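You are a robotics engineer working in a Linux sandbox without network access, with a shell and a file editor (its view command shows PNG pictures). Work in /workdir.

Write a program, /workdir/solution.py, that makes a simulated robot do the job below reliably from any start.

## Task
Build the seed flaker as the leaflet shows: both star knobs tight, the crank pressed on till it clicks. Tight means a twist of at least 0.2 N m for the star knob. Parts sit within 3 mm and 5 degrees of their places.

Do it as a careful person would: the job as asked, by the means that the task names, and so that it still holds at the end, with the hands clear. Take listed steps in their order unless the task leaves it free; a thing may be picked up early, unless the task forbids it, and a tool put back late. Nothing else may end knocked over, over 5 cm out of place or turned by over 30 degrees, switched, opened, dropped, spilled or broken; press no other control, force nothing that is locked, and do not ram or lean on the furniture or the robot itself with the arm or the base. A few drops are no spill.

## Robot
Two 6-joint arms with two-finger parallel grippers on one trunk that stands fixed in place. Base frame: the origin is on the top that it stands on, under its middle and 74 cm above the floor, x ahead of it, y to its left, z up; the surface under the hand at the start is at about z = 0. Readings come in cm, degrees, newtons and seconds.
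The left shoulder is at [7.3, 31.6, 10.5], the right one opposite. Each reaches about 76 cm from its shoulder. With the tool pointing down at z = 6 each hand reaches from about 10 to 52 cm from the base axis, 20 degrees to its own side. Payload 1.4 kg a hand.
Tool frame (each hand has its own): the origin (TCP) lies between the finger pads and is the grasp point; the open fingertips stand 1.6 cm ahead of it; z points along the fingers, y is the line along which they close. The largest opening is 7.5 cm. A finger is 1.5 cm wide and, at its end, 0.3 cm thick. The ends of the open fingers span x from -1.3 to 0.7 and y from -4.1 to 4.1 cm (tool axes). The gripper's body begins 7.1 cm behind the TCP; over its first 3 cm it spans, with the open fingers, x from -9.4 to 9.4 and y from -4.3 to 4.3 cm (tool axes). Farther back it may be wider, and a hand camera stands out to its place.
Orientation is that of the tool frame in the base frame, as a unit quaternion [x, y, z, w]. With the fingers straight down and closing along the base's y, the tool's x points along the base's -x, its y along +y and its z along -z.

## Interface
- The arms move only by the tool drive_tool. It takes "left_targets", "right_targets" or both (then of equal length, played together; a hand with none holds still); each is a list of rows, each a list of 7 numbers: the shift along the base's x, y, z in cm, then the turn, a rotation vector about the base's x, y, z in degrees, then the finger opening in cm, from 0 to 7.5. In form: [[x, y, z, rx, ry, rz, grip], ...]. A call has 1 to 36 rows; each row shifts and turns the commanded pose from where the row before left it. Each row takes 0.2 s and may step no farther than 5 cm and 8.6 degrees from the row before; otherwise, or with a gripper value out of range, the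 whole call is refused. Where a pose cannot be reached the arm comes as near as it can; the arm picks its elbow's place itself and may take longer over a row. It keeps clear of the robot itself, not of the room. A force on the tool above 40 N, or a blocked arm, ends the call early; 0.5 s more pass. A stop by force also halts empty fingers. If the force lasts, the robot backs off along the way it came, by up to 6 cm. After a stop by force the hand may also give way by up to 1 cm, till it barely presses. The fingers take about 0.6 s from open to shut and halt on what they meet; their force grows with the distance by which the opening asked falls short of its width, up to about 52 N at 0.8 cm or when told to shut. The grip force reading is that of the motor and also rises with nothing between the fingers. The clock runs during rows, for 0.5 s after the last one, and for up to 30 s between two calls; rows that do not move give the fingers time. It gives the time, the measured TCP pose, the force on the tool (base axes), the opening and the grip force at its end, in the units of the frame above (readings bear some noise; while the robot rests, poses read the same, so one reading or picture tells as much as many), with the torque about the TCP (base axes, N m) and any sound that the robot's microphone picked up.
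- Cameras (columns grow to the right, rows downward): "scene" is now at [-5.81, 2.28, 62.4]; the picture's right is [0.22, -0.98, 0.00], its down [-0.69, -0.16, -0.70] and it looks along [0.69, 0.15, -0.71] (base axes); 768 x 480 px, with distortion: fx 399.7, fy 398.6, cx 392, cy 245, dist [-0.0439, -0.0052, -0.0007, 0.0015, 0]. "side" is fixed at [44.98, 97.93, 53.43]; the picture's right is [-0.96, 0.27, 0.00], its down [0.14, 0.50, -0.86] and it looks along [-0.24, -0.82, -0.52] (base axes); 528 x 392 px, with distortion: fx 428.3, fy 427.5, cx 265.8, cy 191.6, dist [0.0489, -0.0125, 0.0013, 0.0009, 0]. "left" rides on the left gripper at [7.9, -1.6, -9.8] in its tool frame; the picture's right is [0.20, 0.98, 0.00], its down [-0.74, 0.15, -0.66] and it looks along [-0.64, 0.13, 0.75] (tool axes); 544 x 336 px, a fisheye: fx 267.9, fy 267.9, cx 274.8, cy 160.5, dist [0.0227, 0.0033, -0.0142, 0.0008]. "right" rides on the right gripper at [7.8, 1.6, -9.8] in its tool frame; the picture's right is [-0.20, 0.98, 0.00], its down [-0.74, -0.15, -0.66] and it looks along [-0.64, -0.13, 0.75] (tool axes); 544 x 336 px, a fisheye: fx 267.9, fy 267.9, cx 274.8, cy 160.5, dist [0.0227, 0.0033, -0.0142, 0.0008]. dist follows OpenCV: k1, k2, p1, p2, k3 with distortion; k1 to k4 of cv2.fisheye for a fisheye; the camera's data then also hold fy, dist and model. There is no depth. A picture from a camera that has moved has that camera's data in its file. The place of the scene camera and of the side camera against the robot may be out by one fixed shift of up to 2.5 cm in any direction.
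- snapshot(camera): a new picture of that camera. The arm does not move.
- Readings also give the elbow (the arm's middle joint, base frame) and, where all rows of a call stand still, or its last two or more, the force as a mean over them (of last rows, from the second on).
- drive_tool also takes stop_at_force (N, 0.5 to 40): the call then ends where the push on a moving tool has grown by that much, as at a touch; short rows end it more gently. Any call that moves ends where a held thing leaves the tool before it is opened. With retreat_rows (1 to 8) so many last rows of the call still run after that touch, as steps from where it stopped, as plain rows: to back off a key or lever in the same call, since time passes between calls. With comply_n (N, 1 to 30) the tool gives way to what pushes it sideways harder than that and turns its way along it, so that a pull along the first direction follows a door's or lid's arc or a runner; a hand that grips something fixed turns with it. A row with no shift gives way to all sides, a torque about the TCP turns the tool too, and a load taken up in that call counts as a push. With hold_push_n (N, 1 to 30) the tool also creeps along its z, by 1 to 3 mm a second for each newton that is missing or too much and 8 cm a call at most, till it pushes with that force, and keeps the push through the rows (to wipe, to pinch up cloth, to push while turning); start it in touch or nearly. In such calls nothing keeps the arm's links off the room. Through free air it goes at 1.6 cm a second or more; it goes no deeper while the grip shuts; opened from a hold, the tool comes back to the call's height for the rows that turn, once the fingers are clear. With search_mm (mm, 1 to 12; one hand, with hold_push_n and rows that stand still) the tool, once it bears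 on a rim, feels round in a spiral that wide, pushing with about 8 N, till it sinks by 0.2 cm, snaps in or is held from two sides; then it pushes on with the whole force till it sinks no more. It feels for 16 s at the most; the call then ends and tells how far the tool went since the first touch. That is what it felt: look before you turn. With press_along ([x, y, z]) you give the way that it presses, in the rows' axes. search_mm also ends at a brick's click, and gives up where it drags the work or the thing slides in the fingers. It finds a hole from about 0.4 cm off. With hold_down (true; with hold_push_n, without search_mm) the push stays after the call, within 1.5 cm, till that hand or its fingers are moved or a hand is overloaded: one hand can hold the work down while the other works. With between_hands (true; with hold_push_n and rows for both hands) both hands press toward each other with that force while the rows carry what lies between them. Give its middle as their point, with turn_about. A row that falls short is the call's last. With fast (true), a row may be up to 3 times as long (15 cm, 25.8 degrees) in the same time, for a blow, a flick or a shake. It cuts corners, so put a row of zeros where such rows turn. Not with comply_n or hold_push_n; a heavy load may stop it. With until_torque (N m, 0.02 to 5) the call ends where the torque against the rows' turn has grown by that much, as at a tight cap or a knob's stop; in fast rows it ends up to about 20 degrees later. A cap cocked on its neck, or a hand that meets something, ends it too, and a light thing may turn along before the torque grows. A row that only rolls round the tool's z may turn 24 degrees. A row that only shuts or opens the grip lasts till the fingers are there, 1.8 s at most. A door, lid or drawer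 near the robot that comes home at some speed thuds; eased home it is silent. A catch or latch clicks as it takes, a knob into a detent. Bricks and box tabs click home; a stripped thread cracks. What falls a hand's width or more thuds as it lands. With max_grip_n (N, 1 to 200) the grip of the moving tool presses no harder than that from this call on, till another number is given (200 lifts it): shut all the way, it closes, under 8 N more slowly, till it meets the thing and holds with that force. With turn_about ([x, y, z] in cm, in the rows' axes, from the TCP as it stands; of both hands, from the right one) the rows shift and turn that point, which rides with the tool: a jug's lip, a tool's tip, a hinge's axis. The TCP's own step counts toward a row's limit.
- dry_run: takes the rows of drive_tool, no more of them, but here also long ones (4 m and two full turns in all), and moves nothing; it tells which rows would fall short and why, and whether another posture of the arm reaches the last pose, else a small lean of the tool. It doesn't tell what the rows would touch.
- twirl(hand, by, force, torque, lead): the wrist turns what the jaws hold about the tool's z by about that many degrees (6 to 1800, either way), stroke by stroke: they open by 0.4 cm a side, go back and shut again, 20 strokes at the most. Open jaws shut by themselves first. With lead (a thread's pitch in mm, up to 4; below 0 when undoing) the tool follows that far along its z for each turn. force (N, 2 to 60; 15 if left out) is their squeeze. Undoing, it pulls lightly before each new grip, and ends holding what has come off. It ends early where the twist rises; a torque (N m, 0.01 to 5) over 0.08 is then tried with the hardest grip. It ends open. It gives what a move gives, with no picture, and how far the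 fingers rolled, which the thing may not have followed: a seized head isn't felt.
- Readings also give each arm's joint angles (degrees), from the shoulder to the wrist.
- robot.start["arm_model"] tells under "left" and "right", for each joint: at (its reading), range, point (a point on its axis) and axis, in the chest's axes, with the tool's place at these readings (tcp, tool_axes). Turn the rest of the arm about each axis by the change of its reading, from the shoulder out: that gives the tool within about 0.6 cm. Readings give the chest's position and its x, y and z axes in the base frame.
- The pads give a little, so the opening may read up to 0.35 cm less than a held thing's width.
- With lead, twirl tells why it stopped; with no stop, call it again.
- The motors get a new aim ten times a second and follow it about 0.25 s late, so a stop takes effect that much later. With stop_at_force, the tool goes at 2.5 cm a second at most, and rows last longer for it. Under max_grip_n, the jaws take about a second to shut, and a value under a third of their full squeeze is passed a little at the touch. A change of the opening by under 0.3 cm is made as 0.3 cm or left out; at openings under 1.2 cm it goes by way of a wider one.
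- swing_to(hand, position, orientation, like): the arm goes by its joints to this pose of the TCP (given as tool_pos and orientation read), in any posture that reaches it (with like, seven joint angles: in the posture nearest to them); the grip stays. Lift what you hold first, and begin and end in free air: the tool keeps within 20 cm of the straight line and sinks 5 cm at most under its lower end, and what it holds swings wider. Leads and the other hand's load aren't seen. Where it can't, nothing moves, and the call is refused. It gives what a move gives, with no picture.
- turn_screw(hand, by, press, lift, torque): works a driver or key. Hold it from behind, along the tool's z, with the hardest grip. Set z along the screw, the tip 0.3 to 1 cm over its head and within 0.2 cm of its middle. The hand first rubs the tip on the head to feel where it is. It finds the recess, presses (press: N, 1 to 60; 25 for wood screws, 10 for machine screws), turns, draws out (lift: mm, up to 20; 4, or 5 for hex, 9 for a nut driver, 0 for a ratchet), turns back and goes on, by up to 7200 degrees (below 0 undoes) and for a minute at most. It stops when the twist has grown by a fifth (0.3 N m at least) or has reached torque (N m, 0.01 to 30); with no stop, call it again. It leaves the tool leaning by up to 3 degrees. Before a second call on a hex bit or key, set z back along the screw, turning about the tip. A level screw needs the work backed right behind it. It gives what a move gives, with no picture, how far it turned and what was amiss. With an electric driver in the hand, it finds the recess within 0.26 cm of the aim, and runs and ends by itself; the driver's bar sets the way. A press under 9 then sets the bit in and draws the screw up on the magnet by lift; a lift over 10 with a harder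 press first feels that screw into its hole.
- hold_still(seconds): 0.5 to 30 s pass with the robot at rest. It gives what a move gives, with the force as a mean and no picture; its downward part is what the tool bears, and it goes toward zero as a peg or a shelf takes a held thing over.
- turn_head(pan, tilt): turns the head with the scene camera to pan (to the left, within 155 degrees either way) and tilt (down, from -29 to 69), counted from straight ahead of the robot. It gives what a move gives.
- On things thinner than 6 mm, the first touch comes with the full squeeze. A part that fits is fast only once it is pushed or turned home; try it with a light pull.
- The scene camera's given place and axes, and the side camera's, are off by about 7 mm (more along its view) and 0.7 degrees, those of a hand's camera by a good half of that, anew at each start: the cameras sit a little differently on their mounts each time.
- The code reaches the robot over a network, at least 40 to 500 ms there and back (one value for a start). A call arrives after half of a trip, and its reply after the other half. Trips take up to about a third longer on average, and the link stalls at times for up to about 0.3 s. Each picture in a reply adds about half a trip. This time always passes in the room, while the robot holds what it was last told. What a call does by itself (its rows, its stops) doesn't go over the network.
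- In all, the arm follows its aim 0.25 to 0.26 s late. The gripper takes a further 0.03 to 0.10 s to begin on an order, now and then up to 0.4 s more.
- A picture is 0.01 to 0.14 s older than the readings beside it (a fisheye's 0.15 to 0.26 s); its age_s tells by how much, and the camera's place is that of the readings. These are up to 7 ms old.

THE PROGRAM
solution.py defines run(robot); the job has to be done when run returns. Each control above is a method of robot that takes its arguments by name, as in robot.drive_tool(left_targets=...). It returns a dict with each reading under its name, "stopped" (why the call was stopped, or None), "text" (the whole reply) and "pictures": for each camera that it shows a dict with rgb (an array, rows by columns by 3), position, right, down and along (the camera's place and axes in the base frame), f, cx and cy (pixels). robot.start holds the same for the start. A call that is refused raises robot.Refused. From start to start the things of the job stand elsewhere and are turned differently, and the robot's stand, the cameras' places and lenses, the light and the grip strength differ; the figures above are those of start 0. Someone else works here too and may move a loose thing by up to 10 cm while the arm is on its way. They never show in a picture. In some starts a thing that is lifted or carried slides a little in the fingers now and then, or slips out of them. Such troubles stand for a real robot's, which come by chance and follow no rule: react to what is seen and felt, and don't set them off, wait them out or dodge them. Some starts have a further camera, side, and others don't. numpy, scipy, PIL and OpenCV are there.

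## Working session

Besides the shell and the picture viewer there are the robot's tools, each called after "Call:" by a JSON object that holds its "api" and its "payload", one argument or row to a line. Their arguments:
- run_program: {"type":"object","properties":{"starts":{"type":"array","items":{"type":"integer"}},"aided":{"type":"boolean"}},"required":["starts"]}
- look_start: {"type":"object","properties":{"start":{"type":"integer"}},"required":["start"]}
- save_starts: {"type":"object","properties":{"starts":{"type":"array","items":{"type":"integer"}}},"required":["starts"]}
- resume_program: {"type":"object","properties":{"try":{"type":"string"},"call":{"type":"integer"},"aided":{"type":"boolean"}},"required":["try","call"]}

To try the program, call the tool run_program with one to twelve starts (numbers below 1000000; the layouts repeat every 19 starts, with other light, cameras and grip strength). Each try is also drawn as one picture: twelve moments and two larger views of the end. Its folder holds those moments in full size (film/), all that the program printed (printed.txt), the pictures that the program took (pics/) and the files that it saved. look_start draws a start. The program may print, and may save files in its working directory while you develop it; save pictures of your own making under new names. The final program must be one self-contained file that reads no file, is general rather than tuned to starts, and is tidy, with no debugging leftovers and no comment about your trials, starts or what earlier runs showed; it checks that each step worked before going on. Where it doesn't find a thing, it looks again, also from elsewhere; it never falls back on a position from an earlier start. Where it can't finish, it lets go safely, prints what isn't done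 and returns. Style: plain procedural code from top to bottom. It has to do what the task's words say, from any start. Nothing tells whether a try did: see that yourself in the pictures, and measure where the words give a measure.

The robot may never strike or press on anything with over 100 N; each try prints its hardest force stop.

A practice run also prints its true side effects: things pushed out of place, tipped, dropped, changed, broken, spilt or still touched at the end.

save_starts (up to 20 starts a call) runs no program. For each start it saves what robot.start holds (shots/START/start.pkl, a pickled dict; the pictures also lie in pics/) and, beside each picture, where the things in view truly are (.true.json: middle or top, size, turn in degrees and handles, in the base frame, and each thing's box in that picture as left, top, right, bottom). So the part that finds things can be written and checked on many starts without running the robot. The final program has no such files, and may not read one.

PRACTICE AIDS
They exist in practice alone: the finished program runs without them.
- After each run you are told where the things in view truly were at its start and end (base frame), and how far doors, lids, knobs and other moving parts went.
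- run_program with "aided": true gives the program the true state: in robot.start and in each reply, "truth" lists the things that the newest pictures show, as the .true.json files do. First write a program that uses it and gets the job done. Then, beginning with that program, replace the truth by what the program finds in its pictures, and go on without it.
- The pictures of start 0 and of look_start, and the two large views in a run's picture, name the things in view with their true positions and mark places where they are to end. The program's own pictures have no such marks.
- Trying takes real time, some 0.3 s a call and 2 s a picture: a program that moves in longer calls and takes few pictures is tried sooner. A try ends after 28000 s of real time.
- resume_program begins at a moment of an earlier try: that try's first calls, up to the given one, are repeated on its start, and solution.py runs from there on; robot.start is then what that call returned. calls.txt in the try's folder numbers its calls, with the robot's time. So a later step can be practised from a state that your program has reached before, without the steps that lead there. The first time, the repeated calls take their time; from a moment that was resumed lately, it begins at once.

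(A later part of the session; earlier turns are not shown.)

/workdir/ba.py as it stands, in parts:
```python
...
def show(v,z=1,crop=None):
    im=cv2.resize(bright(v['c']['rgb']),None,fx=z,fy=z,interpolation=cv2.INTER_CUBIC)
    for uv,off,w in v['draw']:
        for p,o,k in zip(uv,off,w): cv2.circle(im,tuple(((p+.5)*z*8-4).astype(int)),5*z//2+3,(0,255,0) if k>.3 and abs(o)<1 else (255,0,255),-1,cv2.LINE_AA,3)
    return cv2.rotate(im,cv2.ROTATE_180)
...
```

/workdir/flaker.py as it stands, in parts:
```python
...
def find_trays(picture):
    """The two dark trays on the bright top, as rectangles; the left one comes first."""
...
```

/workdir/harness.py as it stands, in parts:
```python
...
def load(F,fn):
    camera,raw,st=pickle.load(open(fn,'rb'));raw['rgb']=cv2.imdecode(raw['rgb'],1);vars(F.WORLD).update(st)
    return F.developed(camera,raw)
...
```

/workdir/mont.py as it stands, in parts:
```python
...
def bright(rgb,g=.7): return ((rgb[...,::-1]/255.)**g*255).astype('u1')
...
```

```bash
cd /workdir; ls runs | tail -4; for d in $(ls -d runs/* | tail -4); do echo $d; grep -E 'TROUBLE|CHECK|label|look for' $d/log.txt | cut -c1-150 | tr '\n' '|'; grep TIME $d/log.txt | tail -1; done
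```

```text
034_start1
034_start14
034_start17
034_start6
runs/034_start1
19 label -23.983026204207018 {'foot': 7, 'knob 1': 2, 'knob 2': 2, 'hopper': 3, 'side 1': 0, 'side 2': 0, 'top': 6, 'drawer': 5, 'lid': 3, 'block 1': |19 CHECK survey|34 CHECK slide_foot|55 CHECK side 1|57 look for side 2 [38.91 42.07] False False|59 look for side 2 [38.91 42.07] False False|61 look for side 2 [38.91 42.07] False False|63 look for side 2 [ 34.31 -10.01] False False|65 look for side 2 [ 34.31 -10.01] False False|67 look for side 2 [ 34.31 -10.01] False False|69 look for side 2 [34.31 45.87] False False|71 look for side 2 [34.31 45.87] 0.6391111529632795 [44.82 39.05  0.02 -0.13  0.01 89.2 ]|94 CHECK side 2|118 CHECK short roller|140 TROUBLE the long roller doesn't sit right|140 CHECK t140|143 TROUBLE no hand can bring the long roller to its place|143 CHECK t143|146 TROUBLE no hand can bring the long roller to its place|146 CHECK t146|149 TROUBLE no hand can bring the long roller to its place|149 CHECK t149|152 TROUBLE no hand can bring the long roller to its place|152 CHECK t152|155 TROUBLE no hand can bring the long roller to its place|157 CHECK clear_away|157 TIME wall 516 robot 395 cpu 122
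runs/034_start14
8 TROUBLE the foot and the two trays are not in sight|8 CHECK t8|18 TROUBLE the foot and the two trays are not in sight|18 CHECK t18|28 TROUBLE the foot and the two trays are not in sight|30 CHECK clear_away|30 TIME wall 31 robot 29 cpu 3
runs/034_start17
8 TROUBLE the foot and the two trays are not in sight|8 CHECK t8|19 TROUBLE the foot and the two trays are not in sight|19 CHECK t19|30 TROUBLE the foot and the two trays are not in sight|32 CHECK clear_away|32 TIME wall 37 robot 34 cpu 3
runs/034_start6
8 TROUBLE the foot and the two trays are not in sight|8 CHECK t8|18 TROUBLE the foot and the two trays are not in sight|18 CHECK t18|28 TROUBLE the foot and the two trays are not in sight|30 CHECK clear_away|30 TIME wall 38 robot 36 cpu 2
```

```bash
cd /workdir; for d in runs/034*; do stat -c '%w %n' $d/log.txt; done; cat > t9.py <<'E'
import harness,flaker as F,glob,dbg
from flaker import *
ims=[]
for s in (1,6,14,17):
    fn=sorted(glob.glob('runs/034_start%d/st/*'%s))[0];p=harness.load(F,fn);ims.append(dbg.bright(p.lens['rgb']))
    print(s,[(t.T[:2,3],t.half) for t in find_trays(p)])
cv2.imwrite('v/show.jpg',np.vstack([np.hstack(ims[:2]),np.hstack(ims[2:])]))
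E
python3 t9.py; W=200 ./lg 034_start1/../034_start1 0 56 2>/dev/null | grep -E 'search|over|at |line|entered|home|seated'; grep -E 'search|over|at |line|entered|home|seated|slid' runs/034_start1/log.txt | cut -c1-170
```

```text
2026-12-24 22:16:15.015553304 +0000 runs/034_start1/log.txt
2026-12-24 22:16:14.207553340 +0000 runs/034_start14/log.txt
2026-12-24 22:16:15.439553285 +0000 runs/034_start17/log.txt
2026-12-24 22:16:14.239553339 +0000 runs/034_start6/log.txt
1 [(array([32.38, 48.75]), array([10.82, 10.45])), (array([38.75, -7.  ]), array([14.95, 16.45]))]
6 [(array([32.25, -8.12]), array([15.45, 16.82]))]
14 [(array([38.25, -8.38]), array([15.7 , 17.07]))]
17 [(array([35.88, -1.62]), array([15.57, 16.82]))]
19 search side 1 5.214688628626069
19 search side 2 False |block 1 q0.82 c0.94 s1 a19 |block 1 q0.72 c0.64 s6 a17 |block 1 wide q0.82 c0.71 s0 a18 |block 1 q0.67 c0.86 s5 a20 |block 1 wide q0.73 c0.90 s0 a20 |block 1 q0.65 c0.88 s1 a14
19 search block 1 4.722165895086086 |block 2 q0.79 c0.86 s0 a20 |block 2 q0.67 c0.39 s1 a12 |block 2 wide q0.71 c0.39 s0 a14 |block 2 q0.58 c0.66 s6 a20 |block 2 wide q0.71 c0.76 s1 a21 |block 2 q0.71
19 search block 2 2.8721421341593842 |block 3 q0.76 c0.79 s0 a19 |block 3 q0.46 c0.67 s2 a17 BAD |block 3 wide q0.65 c0.67 s1 a17 |block 3 q0.67 c0.72 s9 a13 |block 3 wide q0.72 c0.77 s0 a13 |block 3 
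19 search block 3 2.709437520910758 |block 4 q0.71 c0.68 s0 a17 |block 4 wide q0.70 c0.68 s0 a17 |block 4 q0.63 c0.61 s2 a16 |block 4 wide q0.70 c0.84 s0 a17 |block 4 q0.64 c0.92 s0 a3 |block 4 q0.74 
19 search block 4 2.359850220546826 |long roller q0.73 c0.93 s1 a25 |long roller q0.59 c0.96 s0 a15 |long roller wide q0.71 c0.96 s0 a15 |long roller q0.62 c0.98 s0 a19 |long roller wide q0.70 c0.97 s
19 search long roller 3.9953717633862995 |short roller q0.70 c0.97 s0 a28 |short roller wide q0.70 c0.97 s0 a28 |short roller q0.50 c0.96 s0 a6 BAD |short roller q0.72 c0.97 s1 a11 |short roller q0.71
19 search short roller 5.976578420293886 |crank q0.89 c0.96 s0 a19 |crank q0.71 c0.46 s0 a9 |crank wide q0.77 c0.46 s0 a9 |crank q0.77 c0.74 s1 a14 |crank q0.79 c0.86 s0 a11 |crank q0.83 c0.91 s1 a17 
19 search crank 5.976222274369967
19 search panel 1 False
19 search panel 2 False
22 over foot [-0.06 0.01 -0.47 -0.72 -0.69 -0.15]
24 over foot [ 0.02 -0.07 -0.05 0.16 -0.06 0.2 ]
26 at foot [-0.08 0.06 -0.12 0.15 -0.08 0.4 ] 6.49
36 over side 1 [-0.06 0.01 -0.01 0.08 0.34 0.1 ]
38 at side 1 [ 0.09 0.17 0.06 0.06 0.43 -0.11] 1.36
47 line side 1 0.16 [-0.5 -2. 0. ] [2.01 1.72 0.81] [1. 1. 1. 1. 1. 1.]
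48 line side 1 0.21 [ 0.54 -0.1 0. ] [0.54 0.16 0.41] [ True True True True True True]
49 line side 1 0.06 [ 0.15 -0.39 0. ] [0.4 0.08 0.35] [ True False False False True True]
50 entered side 1 0.50 [-0.44 -0.74 0. ] [0.3 0.44 0.33 1.76 1.66 1.75]
51 home side 1 0.13 [ 0.05 -0.56 0. ]
55 seated side 1 [Y, Y] [-0.01 -0.02 0.04 -0.01 -0.11 -0.11] [-0.01 -0.02 0.04 -0.01 -0.11 -0.11]
19 search side 1 5.214688628626069
19 search side 2 False
19 search block 1 4.722165895086086
19 search block 2 2.8721421341593842
19 search block 3 2.709437520910758
19 search block 4 2.359850220546826
19 search long roller 3.9953717633862995
19 search short roller 5.976578420293886
19 search crank 5.976222274369967
19 search panel 1 False
19 search panel 2 False
22 over foot [-0.06  0.01 -0.47 -0.72 -0.69 -0.15]
24 over foot [ 0.02 -0.07 -0.05  0.16 -0.06  0.2 ]
26 at foot [-0.08  0.06 -0.12  0.15 -0.08  0.4 ] 6.49
27 slid [ 0.18  3.23  0.26  5.26 -0.06  3.23]
28 slid [ 0.25  1.33  0.29  5.73 -0.12  2.98]
29 slid [ 0.19  0.11  0.3   5.63 -0.12  2.64]
34 CHECK slide_foot
36 over side 1 [-0.06  0.01 -0.01  0.08  0.34  0.1 ]
38 at side 1 [ 0.09  0.17  0.06  0.06  0.43 -0.11] 1.36
47 line side 1 0.16 [-0.5 -2.   0. ] [2.01 1.72 0.81] [1. 1. 1. 1. 1. 1.]
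48 line side 1 0.21 [ 0.54 -0.1   0.  ] [0.54 0.16 0.41] [ True  True  True  True  True  True]
49 line side 1 0.06 [ 0.15 -0.39  0.  ] [0.4  0.08 0.35] [ True False False False  True  True]
50 entered side 1 0.50 [-0.44 -0.74  0.  ] [0.3  0.44 0.33 1.76 1.66 1.75]
51 home side 1 0.13 [ 0.05 -0.56  0.  ]
55 seated side 1 [np.True_, np.True_] [-0.01 -0.02  0.04 -0.01 -0.11 -0.11] [-0.01 -0.02  0.04 -0.01 -0.11 -0.11]
73 over side 2 [ 0.18  0.02 -0.03 -0.05  0.25  0.4 ]
75 at side 2 [ 0.06 -0.    0.13  0.29  0.13 -0.08] 1.33
85 line side 2 0.34 [-0.87 -1.95  0.  ] [1.97 1.22 0.82] [1. 1. 1. 1. 1. 1.]
86 line side 2 0.21 [-0.28 -0.25  0.  ] [0.35 0.34 0.11] [ True  True  True  True  True  True]
87 entered side 2 0.82 [-0.27 -1.    0.  ] [0.84 1.37 0.5  5.81 4.33 4.04]
90 home side 2 0.14 [ 0.1  -1.38  0.  ]
94 seated side 2 [np.True_, np.True_] [ 0.01  0.01  0.05 -0.    0.07 -0.05] [ 0.01  0.01  0.05 -0.    0.07 -0.05]
97 over short roller [-0.01 -0.1   0.16  0.01  0.59 -0.11]
99 at short roller [-0.05 -0.   -0.1   0.11  0.12  0.13] 3.06
108 line short roller 0.82 [-3.61 -2.04  0.  ] [3.61 2.98 1.48] [1. 1. 1. 1. 1. 1.]
109 line short roller 1.20 [-1.33 -1.46  0.  ] [1.55 1.68 0.31] [ True  True  True  True  True  True]
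110 line short roller 1.19 [-1.14 -0.62  0.  ] [1.14 1.19 0.67] [False  True  True  True False False]
111 line short roller 1.18 [-0.98 -0.55  0.  ] [0.98 0.8  0.42] [ True  True  True  True  True  True]
112 line short roller 1.33 [-0.07 -0.2   0.  ] [0.3  0.3  0.18] [False  True  True  True False False]
113 entered short roller 0.76 [0.49 0.99 0.  ] [0.79 0.43 0.36 6.78 1.81 2.74]
114 home short roller 0.02 [0.83 0.82 0.  ]
118 seated short roller [np.True_, np.True_] [-0.05 -0.05  0.02 -0.   -0.26  0.17] [-0.02 -0.03  0.06 -0.   -0.26 -0.1 ]
121 over long roller [ 0.12  0.07  0.14  0.27  0.15 -0.03]
123 at long roller [ 0.05 -0.07 -0.01  0.    0.04  0.13] 3.06
132 line long roller 0.66 [-0.87 -4.1   0.  ] [4.18 2.73 2.3 ] [1. 1. 1. 1. 1. 1.]
133 line long roller 1.15 [-2.49 -0.16  0.  ] [2.49 1.71 1.03] [ True  True  True  True  True  True]
134 line long roller 1.10 [-0.72 -0.47  0.  ] [0.73 0.61 0.26] [ True  True  True  True  True  True]
135 entered long roller 0.70 [ 0.4 -0.6  0. ] [0.34 0.31 0.33 6.76 1.44 1.14]
136 home long roller 0.66 [ 0.11 -0.99  0.  ]
140 seated long roller [np.True_, np.True_] [-0.07 -0.37 -0.19 -0.   -1.18  3.02] [-0.1  -0.36 -0.16 -0.01 -1.23  2.91]
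```

View /workdir/v/show.jpg

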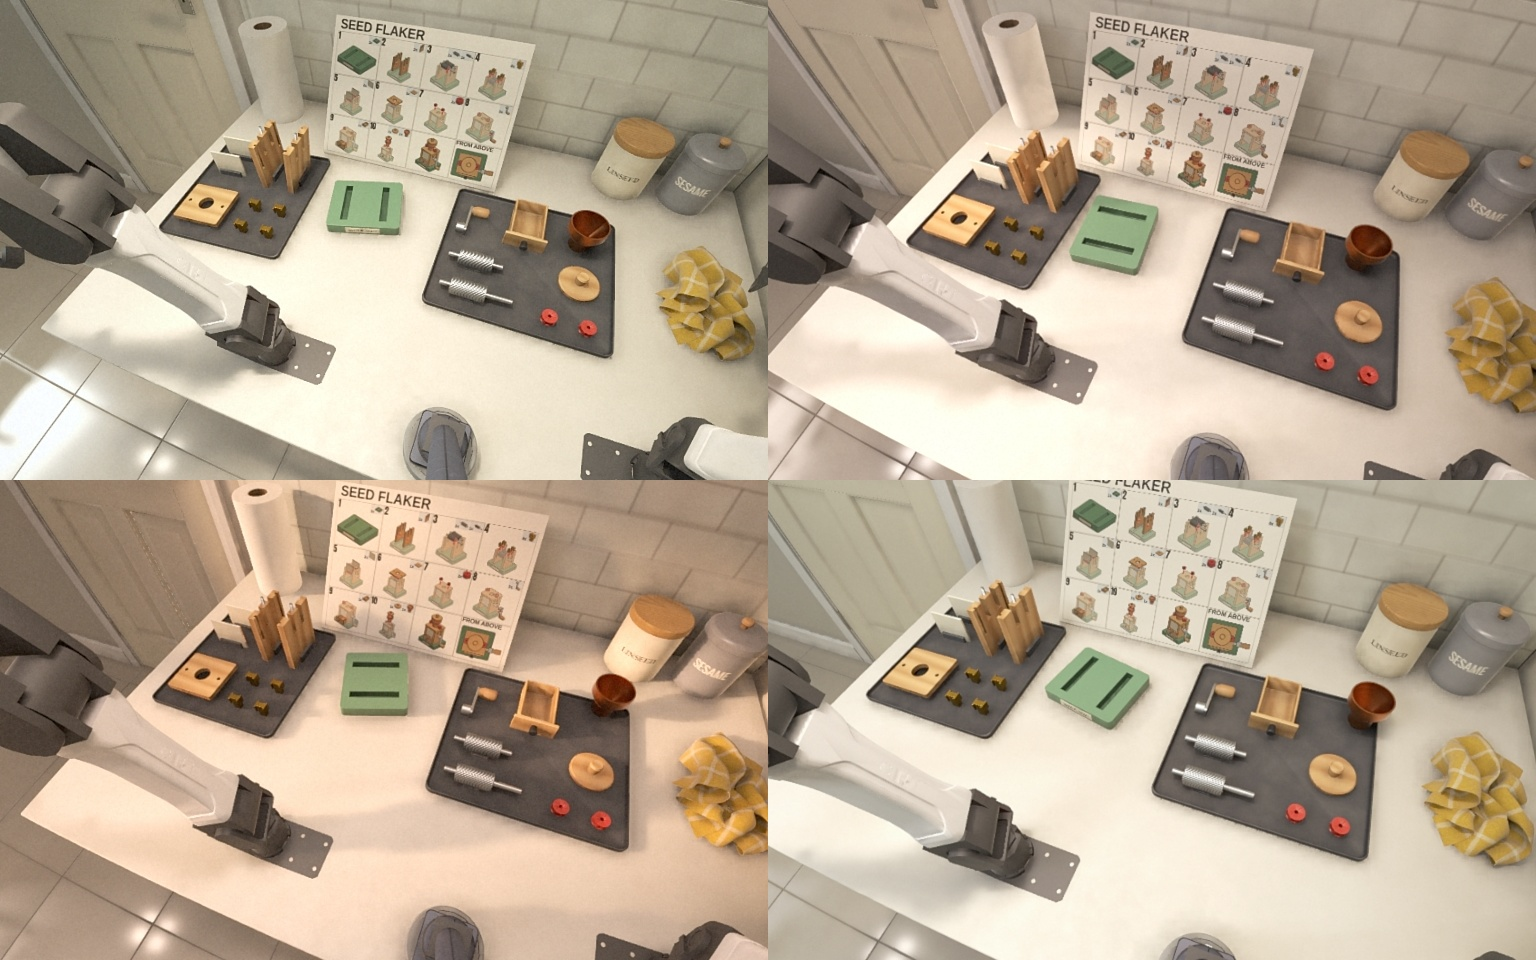

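```bash
cd /workdir && ls && wc -l src/*.py && cat full mk lg ed.py build.py && cat harness.py
```

```text
__pycache__
ba.py
ba1.pkl
ba_f.py
ba_p.py
ba_q.py
ba_r.py
build.py
cal.py
crop.py
dbg.py
dev.py
dims_lin.pkl
dims_sq.pkl
ed.py
exp.py
fing.pkl
fing.py
flaker.py
frozen
full
geo.py
harness.py
kin.py
leaf.py
lg
mk
models.py
mont.py
old
pics
plan_test.py
runs
shots
show.py
solution.py
src
start0
t1.py
t2.py
t3.py
t4.py
t5.py
t6.py
t7.py
t8.py
t9.py
v
vis.py
   101 src/10_geometry.py
   296 src/20_shapes.py
   226 src/30_state.py
   496 src/40_vision.py
   221 src/50_motion.py
   139 src/60_looking.py
   135 src/70_places.py
   289 src/80_handling.py
    58 src/85_foot.py
    76 src/86_knob.py
    51 src/87_crank.py
    99 src/90_job.py
  2187 total
#!/bin/bash
# writes the logging full-run wrapper as solution.py, with a frozen copy of the code
cd /workdir; python3 build.py; mkdir -p frozen; n=f$(date +%H%M%S); cp flaker.py frozen/$n.py
cat > solution.py <<F
import os;os.environ.setdefault('OMP_NUM_THREADS','1');os.environ.setdefault('OPENBLAS_NUM_THREADS','1')
import sys;sys.path[:0]=['/workdir','/workdir/frozen']
import harness,$n as F
def run(robot): harness.full(robot,F)
F
#!/bin/bash
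# usage: mk run checkpoint 'code'  -> writes solution.py, prints the call number
cd /workdir; python3 build.py
d=$(ls -d runs/$1*|head -1)
cat > solution.py <<F
import sys;sys.path.insert(0,'/workdir')
import harness,flaker as F,dbg,time,pickle,traceback
from flaker import *
def run(robot):
    r=harness.attach(robot,F,resume='/workdir/$d/ck_$2.pkl')
    log=F.log
    def go(*names):
        for n in names: fit(n);r.check(n)
    try:
        $3
    except Exception: print(traceback.format_exc().replace('  File "/workdir/flaker.py", ','')[-400:])
F
python3 -c "import pickle,flaker;print('$d',pickle.load(open('$d/ck_$2.pkl','rb'))[0])"
#!/bin/bash
# usage: lg run [from] [to]
awk -v a=${2:-0} -v b=${3:-99999} '$1>=a && $1<=b' /workdir/runs/$1*/log.txt | sed "s/drive_tool {'\(.\)[a-z]*_targets': /\1/;s/np.True_/Y/g;s/np.False_/N/g" | grep -v "^[0-9]* {" | awk '/^[0-9]+     /{printf " |%s", substr($0,index($0,$2));next}{printf "\n%s",$0}END{print ""}' | sed 's/  */ /g' | cut -c1-${W:-260}
def sub(f,a,b):
    import glob
    f=glob.glob('src/%s*'%f)[0]
    s=open(f).read(); assert s.count(a)==1,(f,a,s.count(a)); open(f,'w').write(s.replace(a,b))
import glob,sys
def text(upto='99'):
    return '\n\n'.join(open(f).read().rstrip('\n')+'\n' for f in sorted(glob.glob('/workdir/src/*.py')) if f.split('/')[-1][:2]<=upto)
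if __name__=='__main__':
    open('/workdir/flaker.py','w').write(text())
"""Development wrapper: logs calls and pictures, keeps checkpoints."""
import sys,os,pickle,time,copy
sys.path.insert(0,'/workdir')
import numpy as np, cv2
np.set_printoptions(precision=2,suppress=True,linewidth=170)
class Spy:
    def __init__(s,robot,F,n0=0):
        s.r=robot;s.start=robot.start;s.Refused=robot.Refused;s.n=n0;s.F=F;s.log=open('log.txt','w');s.t0=time.time();s.tr=0;s.rec=[]
    def __getattr__(s,k):
        def f(**a):
            t=time.time();o=getattr(s.r,k)(**a);s.n+=1;s.tr+=time.time()-t
            if k=='drive_tool':
                W=s.F.WORLD;s.rec.append((s.n,{h:(s.F.joints_for(W.arms[h],W.arms[h].aim),s.F.joints_for(W.arms[h],s.F.read_tool(o,h)),W.arms[h].holds,o[h+'_wrist_force'],o[h+'_wrist_torque']) for h in('left','right') if h+'_targets' in a},sys._getframe(3).f_code.co_name));pickle.dump(s.rec,open('rec.pkl','wb'))
            if k=='dry_run': pass
            elif k=='snapshot':
                s.say('pic',a['camera'])
            else:
                hs=[h for h in('left','right') if h+'_targets' in a or a.get('hand')==h]
                s.say(k,{x:(len(y) if 'targets' in x else y) for x,y in a.items()},'t=%.0f'%o['time'],*[(o[h+'_tool_pos'],o[h+'_wrist_force'],o[h+'_grip_width']) for h in hs],o['stopped'] or '',
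                      {x:y for x,y in o.items() if not x.startswith(('left_','right_','chest','head')) and 'allow a turn' not in x and x not in('time','stopped','text','pictures','truth')} or '')
            return o
        return f
    def say(s,*a): print(s.n,*a,file=s.log,flush=True)
def state(F): return {k:v for k,v in vars(F.WORLD).items() if k not in('robot','reply')}
def attach(robot,F,resume=None,keep=True):
    n0=0
    if resume:
        n0,st=pickle.load(open(resume,'rb'))
    spy=Spy(robot,F,n0);os.makedirs('st',exist_ok=True)
    dev=F.developed
    def developed(camera,raw):
        p=dev(camera,raw);p.n=spy.n
        if keep: pickle.dump((camera,{**raw,'rgb':cv2.imencode('.png',raw['rgb'])[1]},state(F)),open('st/%04d.pkl'%spy.n,'wb'))
        return p
    F.developed=developed
    me=F.measure
    def measure(p,name,slip=0):
        f=me(p,name,slip)
        if f is not None and sys._getframe(1).f_code.co_name=='track':
            spy.say('   ',name,'wide' if np.ndim(slip) else '','q%.2f c%.2f s%.0f a%.0f'%(f.quality,f.colour,f.surprise,f.amount),'' if f.good else 'BAD')
        return f
    F.measure=measure
    def check(tag):
        pickle.dump((spy.n,state(F)),open('ck_%s.pkl'%tag.replace(' ','_'),'wb'));spy.say('CHECK',tag)
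    spy.check=check;F.log=spy.say
    if resume:
        vars(F.WORLD).update(st,robot=spy)
    return spy
def load(F,fn):
    camera,raw,st=pickle.load(open(fn,'rb'));raw['rgb']=cv2.imdecode(raw['rgb'],1);vars(F.WORLD).update(st)
    return F.developed(camera,raw)
def full(robot,F,resume=None):
    """Runs the job with logs, and a checkpoint after each step and each mishap."""
    import traceback
    cv2.setNumThreads(1)
    r=attach(robot,F,resume);per=F.persist;rec=F.recover;c0=time.process_time()
    def persist(step,*a,**k):
        if resume and (step is F.survey or (a and a[0] in F.WORLD.seats) or (step is F.slide_foot and 'foot' in F.WORLD.seats)): return
        per(step,*a,**k);r.check(a[0] if a else step.__name__)
        r.say('TIME wall %.0f robot %.0f cpu %.0f'%(time.time()-r.t0,r.tr,time.process_time()-c0))
    def recover():
        r.check('t%d'%r.n);rec()
    F.persist=persist;F.recover=recover
    if resume: F.begin=lambda r:None
    try: F.run(r)
    except Exception: print(traceback.format_exc()[-600:]);r.check('crash');r.say('TROUBLE crash',traceback.format_exc()[-300:].replace('\n',' '))
    print(r.n,'calls, wall %.0f cpu %.0f'%(time.time()-r.t0,time.process_time()-c0))
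```

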